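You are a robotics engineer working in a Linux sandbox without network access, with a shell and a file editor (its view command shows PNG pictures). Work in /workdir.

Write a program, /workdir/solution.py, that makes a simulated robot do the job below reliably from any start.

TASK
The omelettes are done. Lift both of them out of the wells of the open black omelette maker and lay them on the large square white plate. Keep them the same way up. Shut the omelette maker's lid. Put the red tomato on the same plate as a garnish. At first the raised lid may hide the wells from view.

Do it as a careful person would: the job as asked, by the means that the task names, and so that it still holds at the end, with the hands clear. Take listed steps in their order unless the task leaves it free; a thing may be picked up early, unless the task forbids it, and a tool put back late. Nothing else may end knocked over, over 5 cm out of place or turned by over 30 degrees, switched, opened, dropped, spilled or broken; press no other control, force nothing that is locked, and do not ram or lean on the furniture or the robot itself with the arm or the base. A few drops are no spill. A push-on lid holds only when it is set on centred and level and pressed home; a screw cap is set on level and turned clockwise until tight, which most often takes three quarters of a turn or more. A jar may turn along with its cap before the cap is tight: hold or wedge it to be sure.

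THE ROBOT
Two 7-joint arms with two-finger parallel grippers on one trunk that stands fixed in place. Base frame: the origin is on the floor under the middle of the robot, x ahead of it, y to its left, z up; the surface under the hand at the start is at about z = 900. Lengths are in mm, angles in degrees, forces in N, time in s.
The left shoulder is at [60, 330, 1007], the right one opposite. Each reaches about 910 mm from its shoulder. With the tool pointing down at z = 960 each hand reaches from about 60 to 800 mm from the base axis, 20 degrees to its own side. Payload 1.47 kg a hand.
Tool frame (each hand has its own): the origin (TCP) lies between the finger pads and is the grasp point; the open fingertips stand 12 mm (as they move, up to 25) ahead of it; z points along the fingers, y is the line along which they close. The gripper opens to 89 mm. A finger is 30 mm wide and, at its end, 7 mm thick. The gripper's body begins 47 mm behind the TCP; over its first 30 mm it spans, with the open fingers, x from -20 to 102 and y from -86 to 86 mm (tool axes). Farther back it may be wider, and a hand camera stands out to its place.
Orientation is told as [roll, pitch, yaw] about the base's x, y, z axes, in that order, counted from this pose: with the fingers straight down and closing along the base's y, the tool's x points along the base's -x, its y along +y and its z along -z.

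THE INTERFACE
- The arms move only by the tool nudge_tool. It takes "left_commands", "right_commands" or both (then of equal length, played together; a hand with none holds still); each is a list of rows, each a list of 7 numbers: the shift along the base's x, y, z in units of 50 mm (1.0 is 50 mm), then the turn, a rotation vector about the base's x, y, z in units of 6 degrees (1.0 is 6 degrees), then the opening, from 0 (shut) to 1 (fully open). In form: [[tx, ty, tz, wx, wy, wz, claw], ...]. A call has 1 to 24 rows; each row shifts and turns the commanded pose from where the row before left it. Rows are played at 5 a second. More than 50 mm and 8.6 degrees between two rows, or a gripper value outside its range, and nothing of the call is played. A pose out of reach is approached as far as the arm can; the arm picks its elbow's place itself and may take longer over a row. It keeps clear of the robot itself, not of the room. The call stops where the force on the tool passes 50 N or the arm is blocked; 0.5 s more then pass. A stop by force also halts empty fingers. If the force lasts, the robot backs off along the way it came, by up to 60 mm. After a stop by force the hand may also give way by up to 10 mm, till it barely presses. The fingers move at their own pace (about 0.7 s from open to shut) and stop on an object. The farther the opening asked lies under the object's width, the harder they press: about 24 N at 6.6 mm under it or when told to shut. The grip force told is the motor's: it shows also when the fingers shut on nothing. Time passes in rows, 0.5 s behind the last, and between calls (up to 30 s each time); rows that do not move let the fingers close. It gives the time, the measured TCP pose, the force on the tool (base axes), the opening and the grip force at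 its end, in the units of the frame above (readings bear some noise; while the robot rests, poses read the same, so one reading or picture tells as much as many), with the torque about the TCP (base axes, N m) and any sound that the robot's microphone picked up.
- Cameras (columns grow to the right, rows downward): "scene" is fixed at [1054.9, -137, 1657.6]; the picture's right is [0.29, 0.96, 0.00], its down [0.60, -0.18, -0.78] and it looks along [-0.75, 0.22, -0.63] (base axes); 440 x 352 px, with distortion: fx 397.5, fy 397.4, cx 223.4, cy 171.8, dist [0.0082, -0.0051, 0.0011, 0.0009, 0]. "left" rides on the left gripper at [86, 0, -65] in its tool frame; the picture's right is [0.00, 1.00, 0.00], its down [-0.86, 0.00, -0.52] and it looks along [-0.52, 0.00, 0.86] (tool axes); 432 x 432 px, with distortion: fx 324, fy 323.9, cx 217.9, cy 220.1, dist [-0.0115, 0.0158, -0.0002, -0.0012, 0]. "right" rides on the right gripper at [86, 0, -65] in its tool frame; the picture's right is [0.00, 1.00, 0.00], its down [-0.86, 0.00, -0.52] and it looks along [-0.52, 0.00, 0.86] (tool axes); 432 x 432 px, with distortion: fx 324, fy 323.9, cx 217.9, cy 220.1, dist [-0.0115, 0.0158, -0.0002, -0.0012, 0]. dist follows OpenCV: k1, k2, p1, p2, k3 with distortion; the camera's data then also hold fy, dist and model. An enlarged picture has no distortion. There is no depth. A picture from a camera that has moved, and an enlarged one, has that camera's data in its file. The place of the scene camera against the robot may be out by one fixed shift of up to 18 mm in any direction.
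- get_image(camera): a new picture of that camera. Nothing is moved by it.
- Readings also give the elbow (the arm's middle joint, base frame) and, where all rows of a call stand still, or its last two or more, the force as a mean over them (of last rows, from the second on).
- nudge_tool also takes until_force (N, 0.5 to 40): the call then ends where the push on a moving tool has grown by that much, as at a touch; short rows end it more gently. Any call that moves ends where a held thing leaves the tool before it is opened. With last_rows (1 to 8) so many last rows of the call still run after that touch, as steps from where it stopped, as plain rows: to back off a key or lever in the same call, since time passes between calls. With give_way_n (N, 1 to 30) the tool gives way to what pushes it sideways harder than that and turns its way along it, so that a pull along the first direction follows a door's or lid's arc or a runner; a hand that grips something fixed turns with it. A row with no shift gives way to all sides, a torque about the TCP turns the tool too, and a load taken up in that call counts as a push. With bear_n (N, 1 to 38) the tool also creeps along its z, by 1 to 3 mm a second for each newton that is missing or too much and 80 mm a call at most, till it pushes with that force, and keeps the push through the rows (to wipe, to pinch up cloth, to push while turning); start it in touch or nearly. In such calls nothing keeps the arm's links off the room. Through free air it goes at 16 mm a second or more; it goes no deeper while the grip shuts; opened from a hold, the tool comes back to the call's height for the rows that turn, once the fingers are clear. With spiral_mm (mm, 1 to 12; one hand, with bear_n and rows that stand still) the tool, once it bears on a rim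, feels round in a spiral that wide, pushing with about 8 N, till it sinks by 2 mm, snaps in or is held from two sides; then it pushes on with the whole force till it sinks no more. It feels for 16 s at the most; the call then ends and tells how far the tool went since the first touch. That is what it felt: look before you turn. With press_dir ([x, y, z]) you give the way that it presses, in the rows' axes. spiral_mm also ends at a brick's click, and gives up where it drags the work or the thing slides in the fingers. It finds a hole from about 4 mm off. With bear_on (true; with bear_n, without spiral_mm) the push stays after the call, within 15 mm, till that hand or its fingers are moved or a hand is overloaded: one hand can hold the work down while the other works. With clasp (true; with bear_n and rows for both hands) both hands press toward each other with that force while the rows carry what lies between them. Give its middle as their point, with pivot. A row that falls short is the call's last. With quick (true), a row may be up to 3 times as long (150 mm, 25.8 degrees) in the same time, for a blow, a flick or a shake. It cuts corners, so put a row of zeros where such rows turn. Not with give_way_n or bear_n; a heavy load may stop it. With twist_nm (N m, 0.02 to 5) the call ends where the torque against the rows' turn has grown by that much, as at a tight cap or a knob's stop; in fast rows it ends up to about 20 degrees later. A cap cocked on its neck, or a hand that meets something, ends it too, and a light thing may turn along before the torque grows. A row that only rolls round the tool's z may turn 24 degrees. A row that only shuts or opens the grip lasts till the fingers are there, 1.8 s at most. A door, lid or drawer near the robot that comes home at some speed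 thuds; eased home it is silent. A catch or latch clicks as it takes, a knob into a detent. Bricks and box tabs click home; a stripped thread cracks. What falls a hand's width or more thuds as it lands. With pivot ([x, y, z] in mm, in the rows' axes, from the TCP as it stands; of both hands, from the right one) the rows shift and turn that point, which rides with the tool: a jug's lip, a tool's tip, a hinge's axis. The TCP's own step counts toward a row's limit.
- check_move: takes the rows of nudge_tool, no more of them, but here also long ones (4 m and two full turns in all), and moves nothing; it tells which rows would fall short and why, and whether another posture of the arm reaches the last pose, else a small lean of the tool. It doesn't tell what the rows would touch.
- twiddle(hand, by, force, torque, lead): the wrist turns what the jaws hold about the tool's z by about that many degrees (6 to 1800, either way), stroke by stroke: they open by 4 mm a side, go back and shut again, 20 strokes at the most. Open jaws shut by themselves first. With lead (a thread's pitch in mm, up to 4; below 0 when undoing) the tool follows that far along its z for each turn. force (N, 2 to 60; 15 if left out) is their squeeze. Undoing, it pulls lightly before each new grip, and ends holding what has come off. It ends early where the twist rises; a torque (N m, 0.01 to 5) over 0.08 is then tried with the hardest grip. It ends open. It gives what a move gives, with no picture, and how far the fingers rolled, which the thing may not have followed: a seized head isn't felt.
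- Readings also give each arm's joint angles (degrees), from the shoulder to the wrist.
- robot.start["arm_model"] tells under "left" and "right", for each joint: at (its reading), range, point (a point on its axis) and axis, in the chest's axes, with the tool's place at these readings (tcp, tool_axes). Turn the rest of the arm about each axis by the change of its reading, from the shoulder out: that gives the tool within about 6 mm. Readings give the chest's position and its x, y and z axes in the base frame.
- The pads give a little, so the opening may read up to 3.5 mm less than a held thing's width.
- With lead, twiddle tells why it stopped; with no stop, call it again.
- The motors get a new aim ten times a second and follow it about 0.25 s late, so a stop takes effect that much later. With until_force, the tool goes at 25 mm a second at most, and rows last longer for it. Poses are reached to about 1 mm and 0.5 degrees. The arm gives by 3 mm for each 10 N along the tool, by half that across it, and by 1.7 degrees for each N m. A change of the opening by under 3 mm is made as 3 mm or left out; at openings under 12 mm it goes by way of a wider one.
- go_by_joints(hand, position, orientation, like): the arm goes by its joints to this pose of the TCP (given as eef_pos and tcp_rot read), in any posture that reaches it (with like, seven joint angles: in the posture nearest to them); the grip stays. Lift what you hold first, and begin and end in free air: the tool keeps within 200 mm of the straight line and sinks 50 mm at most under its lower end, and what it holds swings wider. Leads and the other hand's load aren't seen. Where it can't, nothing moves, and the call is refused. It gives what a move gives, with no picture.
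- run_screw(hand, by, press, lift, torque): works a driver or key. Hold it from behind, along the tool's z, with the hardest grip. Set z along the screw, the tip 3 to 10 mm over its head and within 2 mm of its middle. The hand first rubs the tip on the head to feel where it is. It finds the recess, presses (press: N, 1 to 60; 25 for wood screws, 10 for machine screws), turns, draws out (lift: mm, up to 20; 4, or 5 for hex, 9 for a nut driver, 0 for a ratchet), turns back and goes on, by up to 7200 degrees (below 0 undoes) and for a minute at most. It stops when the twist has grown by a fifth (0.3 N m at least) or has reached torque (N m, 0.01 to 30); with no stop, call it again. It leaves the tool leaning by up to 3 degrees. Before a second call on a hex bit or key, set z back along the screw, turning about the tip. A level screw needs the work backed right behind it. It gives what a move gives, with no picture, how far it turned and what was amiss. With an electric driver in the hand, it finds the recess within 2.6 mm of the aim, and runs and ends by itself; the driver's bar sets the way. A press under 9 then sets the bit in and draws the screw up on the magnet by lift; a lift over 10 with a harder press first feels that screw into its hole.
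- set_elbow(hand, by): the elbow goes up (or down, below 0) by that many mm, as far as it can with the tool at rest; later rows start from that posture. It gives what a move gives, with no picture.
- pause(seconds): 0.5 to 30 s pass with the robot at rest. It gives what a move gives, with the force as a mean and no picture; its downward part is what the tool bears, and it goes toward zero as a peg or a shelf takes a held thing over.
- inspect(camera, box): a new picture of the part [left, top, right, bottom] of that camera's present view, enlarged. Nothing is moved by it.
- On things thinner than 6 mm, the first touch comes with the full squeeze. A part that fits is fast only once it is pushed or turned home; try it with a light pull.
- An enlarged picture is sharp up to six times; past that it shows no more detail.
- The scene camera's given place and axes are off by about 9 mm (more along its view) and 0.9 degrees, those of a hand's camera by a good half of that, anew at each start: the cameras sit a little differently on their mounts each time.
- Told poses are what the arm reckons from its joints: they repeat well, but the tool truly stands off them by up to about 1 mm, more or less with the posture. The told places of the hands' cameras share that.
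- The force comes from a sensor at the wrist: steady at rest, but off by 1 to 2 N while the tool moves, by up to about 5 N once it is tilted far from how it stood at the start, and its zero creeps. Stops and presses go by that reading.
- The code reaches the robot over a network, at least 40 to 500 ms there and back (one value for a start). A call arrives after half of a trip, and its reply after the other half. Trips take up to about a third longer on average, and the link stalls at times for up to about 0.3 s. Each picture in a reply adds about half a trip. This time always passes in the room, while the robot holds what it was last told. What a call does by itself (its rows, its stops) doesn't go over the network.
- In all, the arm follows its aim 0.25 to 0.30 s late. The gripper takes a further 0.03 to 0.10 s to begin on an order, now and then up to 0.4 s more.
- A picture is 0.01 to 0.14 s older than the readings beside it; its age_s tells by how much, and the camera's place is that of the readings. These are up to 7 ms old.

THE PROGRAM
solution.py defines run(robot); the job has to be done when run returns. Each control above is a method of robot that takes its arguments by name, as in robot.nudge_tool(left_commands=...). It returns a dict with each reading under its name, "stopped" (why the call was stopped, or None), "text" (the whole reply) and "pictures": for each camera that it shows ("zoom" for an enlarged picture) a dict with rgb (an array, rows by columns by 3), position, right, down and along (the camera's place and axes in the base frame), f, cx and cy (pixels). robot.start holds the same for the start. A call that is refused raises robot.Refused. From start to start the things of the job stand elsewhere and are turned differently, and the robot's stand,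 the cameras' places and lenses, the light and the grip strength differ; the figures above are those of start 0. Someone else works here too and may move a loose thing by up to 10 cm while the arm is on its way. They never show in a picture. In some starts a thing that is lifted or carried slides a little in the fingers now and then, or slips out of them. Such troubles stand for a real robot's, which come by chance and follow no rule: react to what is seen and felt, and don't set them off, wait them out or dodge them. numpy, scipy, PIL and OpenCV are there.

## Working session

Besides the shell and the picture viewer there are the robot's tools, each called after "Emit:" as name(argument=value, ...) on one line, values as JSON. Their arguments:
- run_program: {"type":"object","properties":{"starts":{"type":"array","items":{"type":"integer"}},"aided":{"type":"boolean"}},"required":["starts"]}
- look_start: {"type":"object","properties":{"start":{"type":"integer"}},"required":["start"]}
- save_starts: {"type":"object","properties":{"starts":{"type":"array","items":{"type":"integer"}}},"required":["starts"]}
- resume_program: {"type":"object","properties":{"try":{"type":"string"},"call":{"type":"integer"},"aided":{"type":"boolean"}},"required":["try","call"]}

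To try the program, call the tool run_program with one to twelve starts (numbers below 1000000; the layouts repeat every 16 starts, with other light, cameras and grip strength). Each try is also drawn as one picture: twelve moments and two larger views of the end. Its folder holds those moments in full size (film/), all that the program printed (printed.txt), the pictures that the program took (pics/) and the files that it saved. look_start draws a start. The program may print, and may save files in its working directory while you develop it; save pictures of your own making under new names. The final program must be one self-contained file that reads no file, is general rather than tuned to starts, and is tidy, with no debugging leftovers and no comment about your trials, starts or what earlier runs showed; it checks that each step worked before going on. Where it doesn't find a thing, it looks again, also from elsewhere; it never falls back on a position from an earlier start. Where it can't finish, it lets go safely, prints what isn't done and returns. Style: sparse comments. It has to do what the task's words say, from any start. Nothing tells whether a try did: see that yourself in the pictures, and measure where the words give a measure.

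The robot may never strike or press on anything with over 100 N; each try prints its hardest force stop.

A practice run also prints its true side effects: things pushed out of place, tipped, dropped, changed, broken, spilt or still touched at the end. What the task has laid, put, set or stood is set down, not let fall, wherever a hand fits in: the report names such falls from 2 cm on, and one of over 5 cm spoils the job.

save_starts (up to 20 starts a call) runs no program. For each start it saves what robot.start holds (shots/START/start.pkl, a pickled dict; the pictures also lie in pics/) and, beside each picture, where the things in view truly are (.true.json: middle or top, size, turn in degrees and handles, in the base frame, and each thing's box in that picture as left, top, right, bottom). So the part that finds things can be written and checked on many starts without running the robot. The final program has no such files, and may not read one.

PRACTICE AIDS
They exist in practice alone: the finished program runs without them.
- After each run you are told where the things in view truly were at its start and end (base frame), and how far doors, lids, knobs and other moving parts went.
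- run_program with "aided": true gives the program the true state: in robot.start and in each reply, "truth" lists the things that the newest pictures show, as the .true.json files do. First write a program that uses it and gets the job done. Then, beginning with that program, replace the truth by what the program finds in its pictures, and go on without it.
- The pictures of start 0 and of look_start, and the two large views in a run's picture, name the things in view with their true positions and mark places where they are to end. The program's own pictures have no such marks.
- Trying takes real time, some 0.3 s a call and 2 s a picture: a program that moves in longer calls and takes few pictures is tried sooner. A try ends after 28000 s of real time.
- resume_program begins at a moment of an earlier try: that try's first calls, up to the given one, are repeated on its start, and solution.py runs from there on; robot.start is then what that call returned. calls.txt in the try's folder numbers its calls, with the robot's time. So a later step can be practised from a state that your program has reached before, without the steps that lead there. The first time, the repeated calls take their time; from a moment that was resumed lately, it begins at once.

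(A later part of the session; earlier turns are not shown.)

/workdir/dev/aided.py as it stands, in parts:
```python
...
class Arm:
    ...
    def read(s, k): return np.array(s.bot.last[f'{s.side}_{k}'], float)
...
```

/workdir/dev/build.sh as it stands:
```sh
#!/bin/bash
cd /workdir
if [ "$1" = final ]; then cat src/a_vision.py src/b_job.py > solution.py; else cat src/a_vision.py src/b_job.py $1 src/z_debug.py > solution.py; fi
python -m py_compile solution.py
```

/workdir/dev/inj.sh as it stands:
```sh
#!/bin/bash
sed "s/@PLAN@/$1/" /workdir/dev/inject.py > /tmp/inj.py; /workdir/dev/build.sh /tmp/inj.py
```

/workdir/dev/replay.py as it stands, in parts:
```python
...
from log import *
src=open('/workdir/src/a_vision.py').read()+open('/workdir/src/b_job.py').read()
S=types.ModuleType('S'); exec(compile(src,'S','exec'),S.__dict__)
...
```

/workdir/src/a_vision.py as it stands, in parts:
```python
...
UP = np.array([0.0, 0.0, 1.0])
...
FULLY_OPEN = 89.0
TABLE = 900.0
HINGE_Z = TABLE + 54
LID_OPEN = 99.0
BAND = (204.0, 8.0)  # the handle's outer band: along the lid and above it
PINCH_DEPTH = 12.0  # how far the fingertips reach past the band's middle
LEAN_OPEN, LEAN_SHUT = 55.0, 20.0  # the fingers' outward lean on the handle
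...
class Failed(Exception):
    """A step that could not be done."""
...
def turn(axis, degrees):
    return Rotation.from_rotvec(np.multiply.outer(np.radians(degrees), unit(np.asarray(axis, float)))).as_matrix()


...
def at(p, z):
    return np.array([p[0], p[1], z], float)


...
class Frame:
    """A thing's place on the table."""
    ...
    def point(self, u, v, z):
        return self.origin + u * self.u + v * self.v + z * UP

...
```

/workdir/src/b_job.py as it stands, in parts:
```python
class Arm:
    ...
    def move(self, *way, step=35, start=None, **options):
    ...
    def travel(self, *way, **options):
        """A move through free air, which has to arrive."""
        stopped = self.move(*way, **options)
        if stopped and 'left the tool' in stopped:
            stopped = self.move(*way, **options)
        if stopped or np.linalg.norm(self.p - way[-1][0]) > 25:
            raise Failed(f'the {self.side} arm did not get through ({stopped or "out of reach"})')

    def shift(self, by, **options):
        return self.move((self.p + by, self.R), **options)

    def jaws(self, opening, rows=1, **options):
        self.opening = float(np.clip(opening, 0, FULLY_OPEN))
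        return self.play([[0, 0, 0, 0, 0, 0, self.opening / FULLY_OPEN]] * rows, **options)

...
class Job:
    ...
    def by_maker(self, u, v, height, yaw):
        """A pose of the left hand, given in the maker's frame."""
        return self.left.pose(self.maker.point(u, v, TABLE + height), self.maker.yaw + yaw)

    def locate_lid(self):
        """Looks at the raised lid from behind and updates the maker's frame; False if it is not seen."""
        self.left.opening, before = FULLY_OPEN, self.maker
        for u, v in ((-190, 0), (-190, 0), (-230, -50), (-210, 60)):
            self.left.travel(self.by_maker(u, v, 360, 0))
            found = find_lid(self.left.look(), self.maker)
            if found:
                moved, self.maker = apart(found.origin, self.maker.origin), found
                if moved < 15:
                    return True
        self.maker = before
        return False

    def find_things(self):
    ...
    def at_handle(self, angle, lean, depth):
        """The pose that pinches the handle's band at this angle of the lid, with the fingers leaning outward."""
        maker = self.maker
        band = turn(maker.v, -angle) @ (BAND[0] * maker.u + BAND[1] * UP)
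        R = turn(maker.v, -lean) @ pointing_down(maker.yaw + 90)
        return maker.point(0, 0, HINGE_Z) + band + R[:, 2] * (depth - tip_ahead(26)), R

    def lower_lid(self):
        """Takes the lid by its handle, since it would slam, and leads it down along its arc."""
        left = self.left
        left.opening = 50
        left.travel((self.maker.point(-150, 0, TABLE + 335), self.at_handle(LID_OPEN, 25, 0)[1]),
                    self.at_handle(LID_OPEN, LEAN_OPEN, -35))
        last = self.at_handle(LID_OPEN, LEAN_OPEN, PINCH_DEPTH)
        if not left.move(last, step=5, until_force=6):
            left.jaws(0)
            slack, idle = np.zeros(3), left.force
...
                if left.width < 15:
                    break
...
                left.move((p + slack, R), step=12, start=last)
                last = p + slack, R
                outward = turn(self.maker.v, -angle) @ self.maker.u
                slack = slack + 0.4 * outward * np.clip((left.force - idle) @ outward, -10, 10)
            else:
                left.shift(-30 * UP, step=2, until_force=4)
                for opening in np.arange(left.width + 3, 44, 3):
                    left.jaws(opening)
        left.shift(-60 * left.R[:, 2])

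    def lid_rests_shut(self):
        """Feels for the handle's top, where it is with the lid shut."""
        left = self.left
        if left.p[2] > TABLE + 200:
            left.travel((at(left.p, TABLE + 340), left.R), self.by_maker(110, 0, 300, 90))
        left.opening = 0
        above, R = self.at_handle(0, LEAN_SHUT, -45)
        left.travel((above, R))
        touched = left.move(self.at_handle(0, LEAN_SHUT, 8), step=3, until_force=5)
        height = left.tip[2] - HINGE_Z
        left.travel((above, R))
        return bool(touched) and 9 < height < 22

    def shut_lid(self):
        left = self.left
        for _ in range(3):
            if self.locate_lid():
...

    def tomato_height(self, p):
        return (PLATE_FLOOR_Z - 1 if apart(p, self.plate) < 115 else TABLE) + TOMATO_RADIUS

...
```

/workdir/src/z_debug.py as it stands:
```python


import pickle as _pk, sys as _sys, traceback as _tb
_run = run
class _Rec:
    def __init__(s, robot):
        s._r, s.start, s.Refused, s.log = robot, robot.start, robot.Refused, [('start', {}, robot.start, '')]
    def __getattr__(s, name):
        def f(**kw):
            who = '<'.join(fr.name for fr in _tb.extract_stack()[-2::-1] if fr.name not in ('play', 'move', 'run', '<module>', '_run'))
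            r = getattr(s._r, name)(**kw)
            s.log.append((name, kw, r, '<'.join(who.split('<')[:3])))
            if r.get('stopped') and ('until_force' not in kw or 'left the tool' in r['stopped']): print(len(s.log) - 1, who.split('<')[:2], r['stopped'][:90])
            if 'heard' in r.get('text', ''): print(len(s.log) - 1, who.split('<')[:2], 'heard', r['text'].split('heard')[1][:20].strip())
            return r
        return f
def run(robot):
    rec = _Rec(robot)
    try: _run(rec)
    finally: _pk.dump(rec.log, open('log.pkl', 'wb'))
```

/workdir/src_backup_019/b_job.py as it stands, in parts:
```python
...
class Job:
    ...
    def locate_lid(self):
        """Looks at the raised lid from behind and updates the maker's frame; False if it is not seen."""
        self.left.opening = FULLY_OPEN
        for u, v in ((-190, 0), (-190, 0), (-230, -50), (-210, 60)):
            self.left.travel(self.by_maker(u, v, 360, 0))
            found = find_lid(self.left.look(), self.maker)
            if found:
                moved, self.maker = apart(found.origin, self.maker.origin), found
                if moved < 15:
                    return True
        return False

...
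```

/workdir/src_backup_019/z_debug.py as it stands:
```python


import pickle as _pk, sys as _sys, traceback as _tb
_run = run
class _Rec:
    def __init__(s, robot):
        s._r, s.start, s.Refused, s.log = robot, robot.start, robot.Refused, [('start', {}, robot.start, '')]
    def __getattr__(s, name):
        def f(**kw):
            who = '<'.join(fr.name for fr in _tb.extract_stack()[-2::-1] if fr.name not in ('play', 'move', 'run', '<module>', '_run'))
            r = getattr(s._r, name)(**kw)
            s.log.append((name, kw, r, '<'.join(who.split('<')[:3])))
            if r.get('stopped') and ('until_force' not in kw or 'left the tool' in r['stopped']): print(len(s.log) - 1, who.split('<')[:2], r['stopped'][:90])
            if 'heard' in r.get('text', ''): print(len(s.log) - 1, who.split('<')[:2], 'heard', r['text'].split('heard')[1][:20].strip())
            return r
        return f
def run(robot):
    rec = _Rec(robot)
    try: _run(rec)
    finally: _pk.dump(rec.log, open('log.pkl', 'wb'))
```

View /workdir/runs/029_start45/film.png

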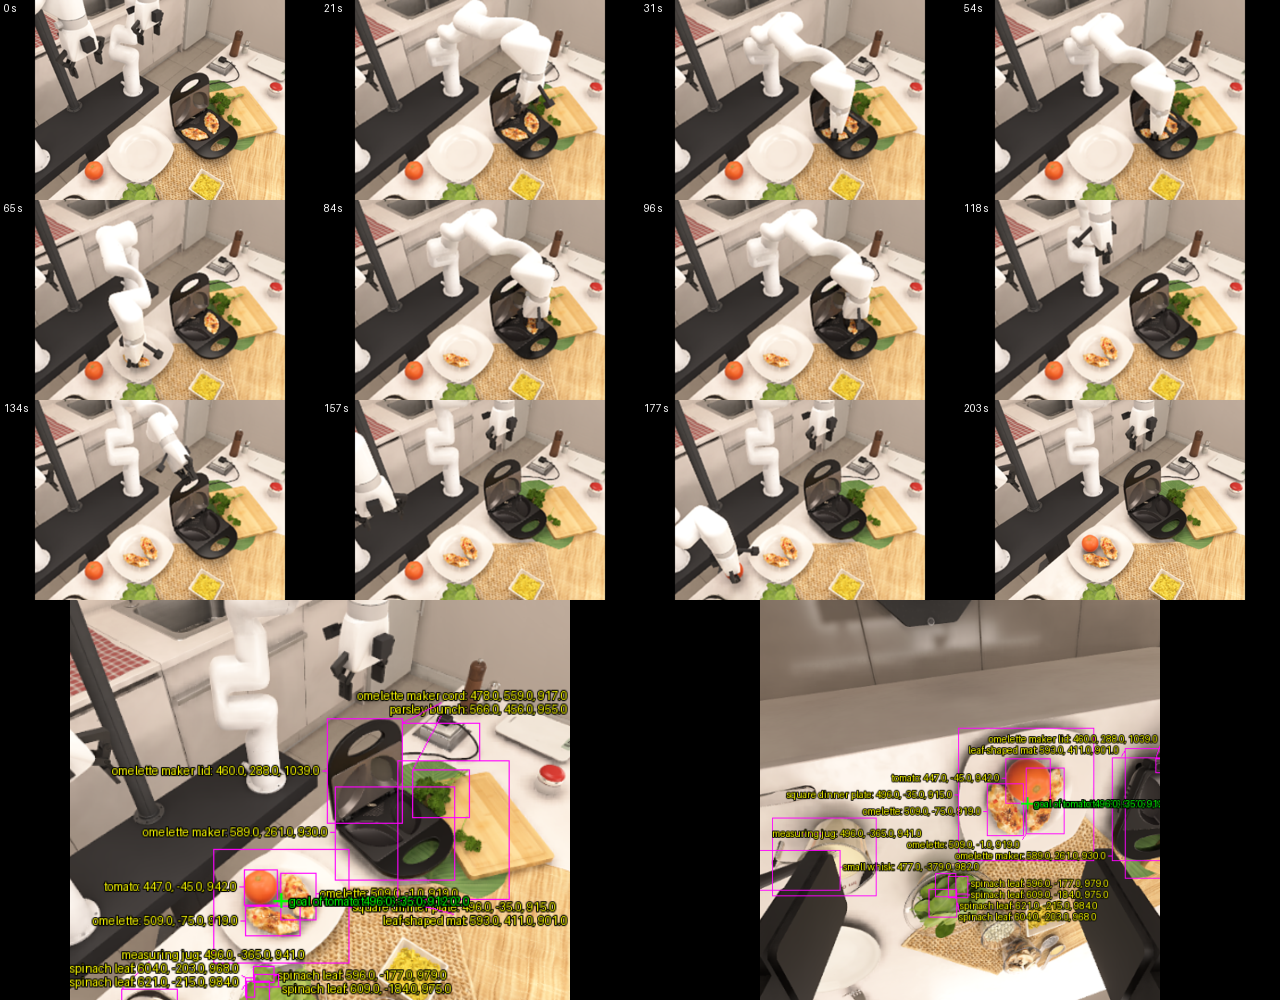

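```bash
cd /workdir; python - <<'E'
s=open('src/b_job.py').read()
i=s.index("    def lower_lid(self):"); j=s.index("    def tomato_height(self, p):")
s=s[:i]+'''    def lower_lid(self):
        """Takes the lid by its handle, since it would slam, and leads it down. Gives the angle it was held to."""
        left, maker, held_to = self.left, self.maker, LID_OPEN
        left.opening = 50
        left.travel((maker.point(-150, 0, TABLE + 335), self.at_handle(LID_OPEN, 25, 0)[1]),
                    self.at_handle(LID_OPEN, LEAN_OPEN, -35))
        last = self.at_handle(LID_OPEN, LEAN_OPEN, PINCH_DEPTH)
        if not left.move(last, step=5, until_force=6):
            left.jaws(0)
            slack, idle = np.zeros(3), left.force
            for angle in (90, 80, 70, 60, 50, 40, 30, 20, 12, 6):
                p, R = self.at_handle(angle, np.interp(angle, (12, 40), (LEAN_SHUT, LEAN_OPEN)), PINCH_DEPTH)
                if left.width < 15 or left.move((p + slack, R), step=12, start=last) or left.width < 15:
                    break
                last, held_to = (p + slack, R), angle
                outward = turn(maker.v, -angle) @ maker.u
                slack = slack + 0.4 * outward * np.clip((left.force - idle) @ outward, -10, 10)
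            else:
                self.maker = Frame(*maker.point((left.p - p) @ maker.u, 0, 0)[:2], maker.yaw)
                left.shift(-30 * UP, step=2, until_force=4)
            while 15 < left.width < 40 and left.opening < 44:
                left.jaws(left.width + 3.5)
        left.shift(-60 * left.R[:, 2])
        return held_to

    def lid_rests_shut(self):
        """Feels for the handle's top, where it is with the lid shut."""
        left = self.left
        left.opening = 0
        above, R = self.at_handle(0, LEAN_SHUT, -45)
        left.travel(*[self.by_maker(110, 0, 290, 90)] * bool(left.p[2] > TABLE + 200), (above, R))
        stopped = left.move(self.at_handle(0, LEAN_SHUT, 8), step=3, until_force=5)
        height = left.tip[2] - HINGE_Z
        left.travel((above, R))
        return 'force' in (stopped or '') and height < 22

    def shut_lid(self):
        left = self.left
        for _ in range(3):
            if not self.locate_lid():
                raise Failed('the raised lid is no longer seen')
            if self.lower_lid() < LID_BALANCE:
                break
            left.travel((at(left.p, TABLE + 340), left.R))
        else:
            raise Failed('the lid could not be taken by its handle')
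        if not self.lid_rests_shut():
            raise Failed('the lid did not come to rest shut')
        left.opening = FULLY_OPEN
        left.travel(self.by_maker(20, 0, 230, 45), self.by_maker(-170, 60, 340, 0))

'''+s[j:]
s=s.replace("""        left.travel(*[self.by_maker(110, 0, 290, 90)] * bool(left.p[2] > TABLE + 200), (above, R))
""","""        if left.p[2] > TABLE + 200:
            left.travel(self.by_maker(110, 0, 290, 90))
        left.travel((above, R))
""")
s=s.replace("""        self.left.opening, before = FULLY_OPEN, self.maker
""","""        self.left.opening = FULLY_OPEN
""").replace("""        self.maker = before
        return False
""","""        return False
""")
s=s.replace("""                if left.width < 15 or left.move((p + slack, R), step=12, start=last) or left.width < 15:
                    break
""","""                if left.width > 15:
                    left.move((p + slack, R), step=12, start=last)
                if left.width <= 15:
                    break
""")
s=s.replace("""            while 15 < left.width < 40 and left.opening < 44:
                left.jaws(left.width + 3.5)
""","""                for opening in np.arange(left.width + 3, 44, 3):
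                    left.jaws(opening)
""")
open('src/b_job.py','w').write(s)
s=open('src/a_vision.py').read()
s=s.replace("LID_OPEN = 99.0\n","LID_OPEN = 99.0\nLID_BALANCE = 75.0  # below this angle the lid's own weight shuts it\n")
open('src/a_vision.py','w').write(s)
E
dev/inj.sh "lambda r: [('lower_lid',int(r.choice([1,4,7])),0.2)]"; sed -n '/def lower_lid/,/def tomato_height/p' src/b_job.py
```

```text
    def lower_lid(self):
        """Takes the lid by its handle, since it would slam, and leads it down. Gives the angle it was held to."""
        left, maker, held_to = self.left, self.maker, LID_OPEN
        left.opening = 50
        left.travel((maker.point(-150, 0, TABLE + 335), self.at_handle(LID_OPEN, 25, 0)[1]),
                    self.at_handle(LID_OPEN, LEAN_OPEN, -35))
        last = self.at_handle(LID_OPEN, LEAN_OPEN, PINCH_DEPTH)
        if not left.move(last, step=5, until_force=6):
            left.jaws(0)
            slack, idle = np.zeros(3), left.force
            for angle in (90, 80, 70, 60, 50, 40, 30, 20, 12, 6):
                p, R = self.at_handle(angle, np.interp(angle, (12, 40), (LEAN_SHUT, LEAN_OPEN)), PINCH_DEPTH)
                if left.width > 15:
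                    left.move((p + slack, R), step=12, start=last)
                if left.width <= 15:
                    break
                last, held_to = (p + slack, R), angle
                outward = turn(maker.v, -angle) @ maker.u
                slack = slack + 0.4 * outward * np.clip((left.force - idle) @ outward, -10, 10)
            else:
                self.maker = Frame(*maker.point((left.p - p) @ maker.u, 0, 0)[:2], maker.yaw)
                left.shift(-30 * UP, step=2, until_force=4)
                for opening in np.arange(left.width + 3, 44, 3):
                    left.jaws(opening)
        left.shift(-60 * left.R[:, 2])
        return held_to

    def lid_rests_shut(self):
        """Feels for the handle's top, where it is with the lid shut."""
        left = self.left
        left.opening = 0
        above, R = self.at_handle(0, LEAN_SHUT, -45)
        if left.p[2] > TABLE + 200:
            left.travel(self.by_maker(110, 0, 290, 90))
        left.travel((above, R))
        stopped = left.move(self.at_handle(0, LEAN_SHUT, 8), step=3, until_force=5)
        height = left.tip[2] - HINGE_Z
        left.travel((above, R))
        return 'force' in (stopped or '') and height < 22

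    def shut_lid(self):
        left = self.left
        for _ in range(3):
            if not self.locate_lid():
                raise Failed('the raised lid is no longer seen')
            if self.lower_lid() < LID_BALANCE:
                break
            left.travel((at(left.p, TABLE + 340), left.R))
        else:
            raise Failed('the lid could not be taken by its handle')
        if not self.lid_rests_shut():
            raise Failed('the lid did not come to rest shut')
        left.opening = FULLY_OPEN
        left.travel(self.by_maker(20, 0, 230, 45), self.by_maker(-170, 60, 340, 0))

    def tomato_height(self, p):
```

Emit:
run_program(starts=[45,53,54,46])

```text
start 45: the program ran to its end; ended at 238 s after 123 calls; force stops 0; side effects: none; picture: runs/030_start45/film.png
truly, at the start (base frame, mm): omelette middle [625.0, 162.0, 948.0]; square dinner plate middle [496.0, -35.0, 915.0], turned 89.0 degrees; omelette middle [648.0, 262.0, 948.0]; omelette maker lid middle [539.0, 233.0, 1038.0], turned to 99.0 degrees (shut 0.0, open 99.0); tomato middle [425.0, -215.0, 934.0]; omelette maker switch middle [519.0, 238.0, 1032.0], turned to -11.0 degrees (shut -11.0, open 11.0); spinach leaf middle [596.0, -177.0, 979.0], turned -167.0 degrees; spinach leaf middle [609.0, -184.0, 975.0], turned -8.0 degrees
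truly, at the end (base frame, mm): omelette middle [506.0, -76.0, 919.0]; square dinner plate middle [496.0, -35.0, 915.0], turned 89.0 degrees; omelette middle [509.0, -1.0, 919.0]; omelette maker lid middle [654.0, 209.0, 970.0], turned to -0.0 degrees (shut 0.0, open 99.0); tomato middle [447.0, -45.0, 942.0]; omelette maker switch middle [652.0, 210.0, 991.0], turned to -11.0 degrees (shut -11.0, open 11.0); parsley bunch middle [616.0, 443.0, 962.0], turned 90.0 degrees; small whisk middle [477.0, -379.0, 982.0], turned 91.0 degrees; leaf-shaped mat middle [596.0, 408.0, 901.0], its own corners [[811.0, 250.0, 902.0], [746.0, 491.0, 901.0], [505.0, 595.0, 901.0], [475.0, 243.0, 901.0]], 100% lying open; omelette maker cord middle [522.0, 527.0, 917.0]; measuring jug middle [496.0, -365.0, 941.0], turned -112.0 degrees; omelette maker middle [671.0, 205.0, 932.0], turned 78.0 degrees; spinach leaf middle [596.0, -177.0, 979.0], turned -167.0 degrees; spinach leaf middle [621.0, -215.0, 984.0], turned 131.0 degrees; spinach leaf middle [604.0, -203.0, 968.0], turned -20.0 degrees; spinach leaf middle [609.0, -184.0, 975.0], turned -8.0 degrees
truly, parts that move: omelette maker lid turns from 0 (shut) to 99 (open) degrees: 99 at the start, -0 to 99 on the way, -0 at the end; omelette maker switch turns from -11 (shut) to 11 (open) degrees: -11 at the start, -11 to -11 on the way, -11 at the end
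INJECTED ('lower_lid', 1, 0.2) [ 490.  242. 1189.] 21.9
86 ['jaws', 'lower_lid'] heard : thud
Both omelettes and the tomato are on the plate, and the lid is shut.

start 53: the program ran to its end; ended at 227 s after 107 calls; force stops 0; side effects: none; picture: runs/030_start53/film.png
truly, at the start (base frame, mm): omelette middle [625.0, 112.0, 948.0]; square dinner plate middle [496.0, -84.0, 915.0], turned 89.0 degrees; omelette middle [648.0, 212.0, 948.0]; omelette maker lid middle [539.0, 183.0, 1038.0], turned to 99.0 degrees (shut 0.0, open 99.0); tomato middle [415.0, -267.0, 934.0]; omelette maker switch middle [519.0, 188.0, 1032.0], turned to -11.0 degrees (shut -11.0, open 11.0); spinach leaf middle [596.0, -227.0, 979.0], turned -167.0 degrees; omelette maker middle [670.0, 154.0, 933.0], turned 77.0 degrees; spinach leaf middle [609.0, -234.0, 975.0], turned -8.0 degrees
truly, at the end (base frame, mm): omelette middle [506.0, -121.0, 918.0]; square dinner plate middle [496.0, -84.0, 915.0], turned 89.0 degrees; omelette middle [509.0, -48.0, 919.0]; omelette maker lid middle [658.0, 158.0, 970.0], turned to -0.0 degrees (shut 0.0, open 99.0); tomato middle [446.0, -90.0, 942.0]; omelette maker switch middle [656.0, 158.0, 991.0], turned to -11.0 degrees (shut -11.0, open 11.0); parsley bunch middle [616.0, 393.0, 962.0], turned 90.0 degrees; small whisk middle [477.0, -429.0, 982.0], turned 91.0 degrees; leaf-shaped mat middle [595.0, 358.0, 901.0], its own corners [[811.0, 200.0, 902.0], [746.0, 441.0, 901.0], [505.0, 545.0, 901.0], [475.0, 193.0, 901.0]], 100% lying open; omelette maker cord middle [524.0, 476.0, 917.0]; omelette maker middle [675.0, 154.0, 932.0], turned 78.0 degrees; measuring jug middle [496.0, -415.0, 941.0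], turned -112.0 degrees; spinach leaf middle [596.0, -227.0, 979.0], turned -167.0 degrees; spinach leaf middle [621.0, -265.0, 984.0], turned 131.0 degrees; spinach leaf middle [604.0, -253.0, 968.0], turned -20.0 degrees; spinach leaf middle [609.0, -234.0, 975.0], turned -8.0 degrees
truly, parts that move: omelette maker lid turns from 0 (shut) to 99 (open) degrees: 99 at the start, -0 to 99 on the way, -0 at the end; omelette maker switch turns from -11 (shut) to 11 (open) degrees: -11 at the start, -11 to -11 on the way, -11 at the end
71 ['jaws', '_inj'] heard : thud
INJECTED ('lower_lid', 7, 0.2) [ 676.  150. 1122.] 18.9
Both omelettes and the tomato are on the plate, and the lid is shut.

start 54: the program ran to its end; ended at 190 s after 104 calls; force stops 0; side effects: none; picture: runs/030_start54/film.png
truly, at the start (base frame, mm): omelette middle [625.0, 162.0, 948.0]; square dinner plate middle [496.0, -34.0, 915.0], turned 89.0 degrees; omelette middle [648.0, 262.0, 948.0]; omelette maker lid middle [539.0, 234.0, 1038.0], turned to 99.0 degrees (shut 0.0, open 99.0); tomato middle [401.0, -214.0, 934.0]; omelette maker switch middle [519.0, 238.0, 1032.0], turned to -11.0 degrees (shut -11.0, open 11.0); spinach leaf middle [596.0, -177.0, 979.0], turned -167.0 degrees; spinach leaf middle [609.0, -184.0, 975.0], turned -8.0 degrees; spinach leaf middle [604.0, -203.0, 968.0], turned -20.0 degrees; spinach leaf middle [603.0, -179.0, 954.0], turned 68.0 degrees; spinach leaf middle [621.0, -215.0, 984.0], turned 131.0 degrees; small whisk middle [477.0, -379.0, 982.0], turned 91.0 degrees; spinach leaf middle [645.0, -179.0, 988.0], turned -95.0 degrees; spinach leaf middle [628.0, -153.0, 958.0], turned -119.0 degrees; omelette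 maker middle [670.0, 204.0, 933.0], turned 77.0 degrees
truly, at the end (base frame, mm): omelette middle [514.0, -74.0, 919.0]; square dinner plate middle [496.0, -34.0, 915.0], turned 89.0 degrees; omelette middle [516.0, 0.0, 919.0]; omelette maker lid middle [655.0, 207.0, 970.0], turned to -0.0 degrees (shut 0.0, open 99.0); tomato middle [451.0, -37.0, 942.0]; omelette maker switch middle [653.0, 208.0, 991.0], turned to -11.0 degrees (shut -11.0, open 11.0); small whisk middle [477.0, -379.0, 982.0], turned 91.0 degrees; parsley bunch middle [615.0, 443.0, 962.0], turned 90.0 degrees; leaf-shaped mat middle [595.0, 408.0, 901.0], its own corners [[811.0, 250.0, 902.0], [746.0, 491.0, 901.0], [505.0, 595.0, 901.0], [474.0, 243.0, 901.0]], 100% lying open; measuring jug middle [497.0, -365.0, 941.0], turned -112.0 degrees; omelette maker cord middle [523.0, 527.0, 917.0]; omelette maker middle [672.0, 203.0, 932.0], turned 77.0 degrees; spinach leaf middle [596.0, -177.0, 979.0], turned -167.0 degrees; spinach leaf middle [621.0, -215.0, 984.0], turned 131.0 degrees; spinach leaf middle [604.0, -203.0, 968.0], turned -20.0 degrees; spinach leaf middle [609.0, -184.0, 975.0], turned -8.0 degrees
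truly, parts that move: omelette maker lid turns from 0 (shut) to 99 (open) degrees: 99 at the start, -0 to 99 on the way, -0 at the end; omelette maker switch turns from -11 (shut) to 11 (open) degrees: -11 at the start, -11 to -11 on the way, -11 at the end
69 ['jaws', '_inj'] heard : thud
INJECTED ('lower_lid', 7, 0.2) [ 678.  204. 1122.] 22.1
Both omelettes and the tomato are on the plate, and the lid is shut.

start 46: the program ran to its end; ended at 233 s after 106 calls; force stops 0; side effects: none; picture: runs/030_start46/film.png
truly, at the start (base frame, mm): omelette middle [575.0, 162.0, 948.0]; square dinner plate middle [450.0, -35.0, 915.0], turned 87.0 degrees; omelette middle [598.0, 262.0, 948.0]; omelette maker lid middle [489.0, 233.0, 1038.0], turned to 99.0 degrees (shut 0.0, open 99.0); tomato middle [372.0, -207.0, 934.0]; omelette maker switch middle [469.0, 238.0, 1032.0], turned to -11.0 degrees (shut -11.0, open 11.0); spinach leaf middle [546.0, -177.0, 979.0], turned -167.0 degrees; spinach leaf middle [559.0, -184.0, 975.0], turned -8.0 degrees; spinach leaf middle [564.0, -185.0, 970.0], turned -38.0 degrees; spinach leaf middle [554.0, -203.0, 968.0], turned -20.0 degrees; spinach leaf middle [553.0, -179.0, 954.0], turned 68.0 degrees; spinach leaf middle [571.0, -215.0, 984.0], turned 131.0 degrees; spinach leaf middle [595.0, -179.0, 988.0], turned -95.0 degrees; spinach leaf middle [578.0, -153.0, 958.0], turned -119.0 degrees; spinach leaf middle [588.0, -189.0, 978.0], turned -87.0 degrees; spinach leaf middle [598.0, -159.0, 971.0], turned 100.0 degrees
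truly, at the end (base frame, mm): omelette middle [465.0, -71.0, 919.0]; square dinner plate middle [451.0, -35.0, 915.0], turned 87.0 degrees; omelette middle [468.0, 2.0, 920.0]; omelette maker lid middle [607.0, 210.0, 970.0], turned to -0.0 degrees (shut 0.0, open 99.0); tomato middle [405.0, -31.0, 942.0]; omelette maker switch middle [605.0, 210.0, 991.0], turned to -11.0 degrees (shut -11.0, open 11.0); small whisk middle [427.0, -379.0, 982.0], turned 91.0 degrees; parsley bunch middle [566.0, 443.0, 962.0], turned 90.0 degrees; measuring jug middle [446.0, -365.0, 941.0], turned -112.0 degrees; leaf-shaped mat middle [546.0, 408.0, 901.0], its own corners [[761.0, 250.0, 902.0], [696.0, 491.0, 901.0], [455.0, 594.0, 901.0], [427.0, 242.0, 901.0]], 100% lying open; spinach leaf middle [546.0, -177.0, 979.0], turned -167.0 degrees; omelette maker cord middle [473.0, 528.0, 917.0]; omelette maker middle [624.0, 205.0, 932.0], turned 76.0 degrees; spinach leaf middle [571.0, -215.0, 984.0], turned 131.0 degrees; spinach leaf middle [554.0, -203.0, 968.0], turned -20.0 degrees; spinach leaf middle [559.0, -184.0, 975.0], turned -8.0 degrees
truly, parts that move: omelette maker lid turns from 0 (shut) to 99 (open) degrees: 99 at the start, -0 to 99 on the way, -0 at the end; omelette maker switch turns from -11 (shut) to 11 (open) degrees: -11 at the start, -11 to -11 on the way, -11 at the end
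70 ['jaws', '_inj'] heard : thud
INJECTED ('lower_lid', 4, 0.2) [ 537.  222. 1180.] 22.4
Both omelettes and the tomato are on the plate, and the lid is shut.
```

```bash
cd /workdir; dev/build.sh
```

```text
(no output)
```

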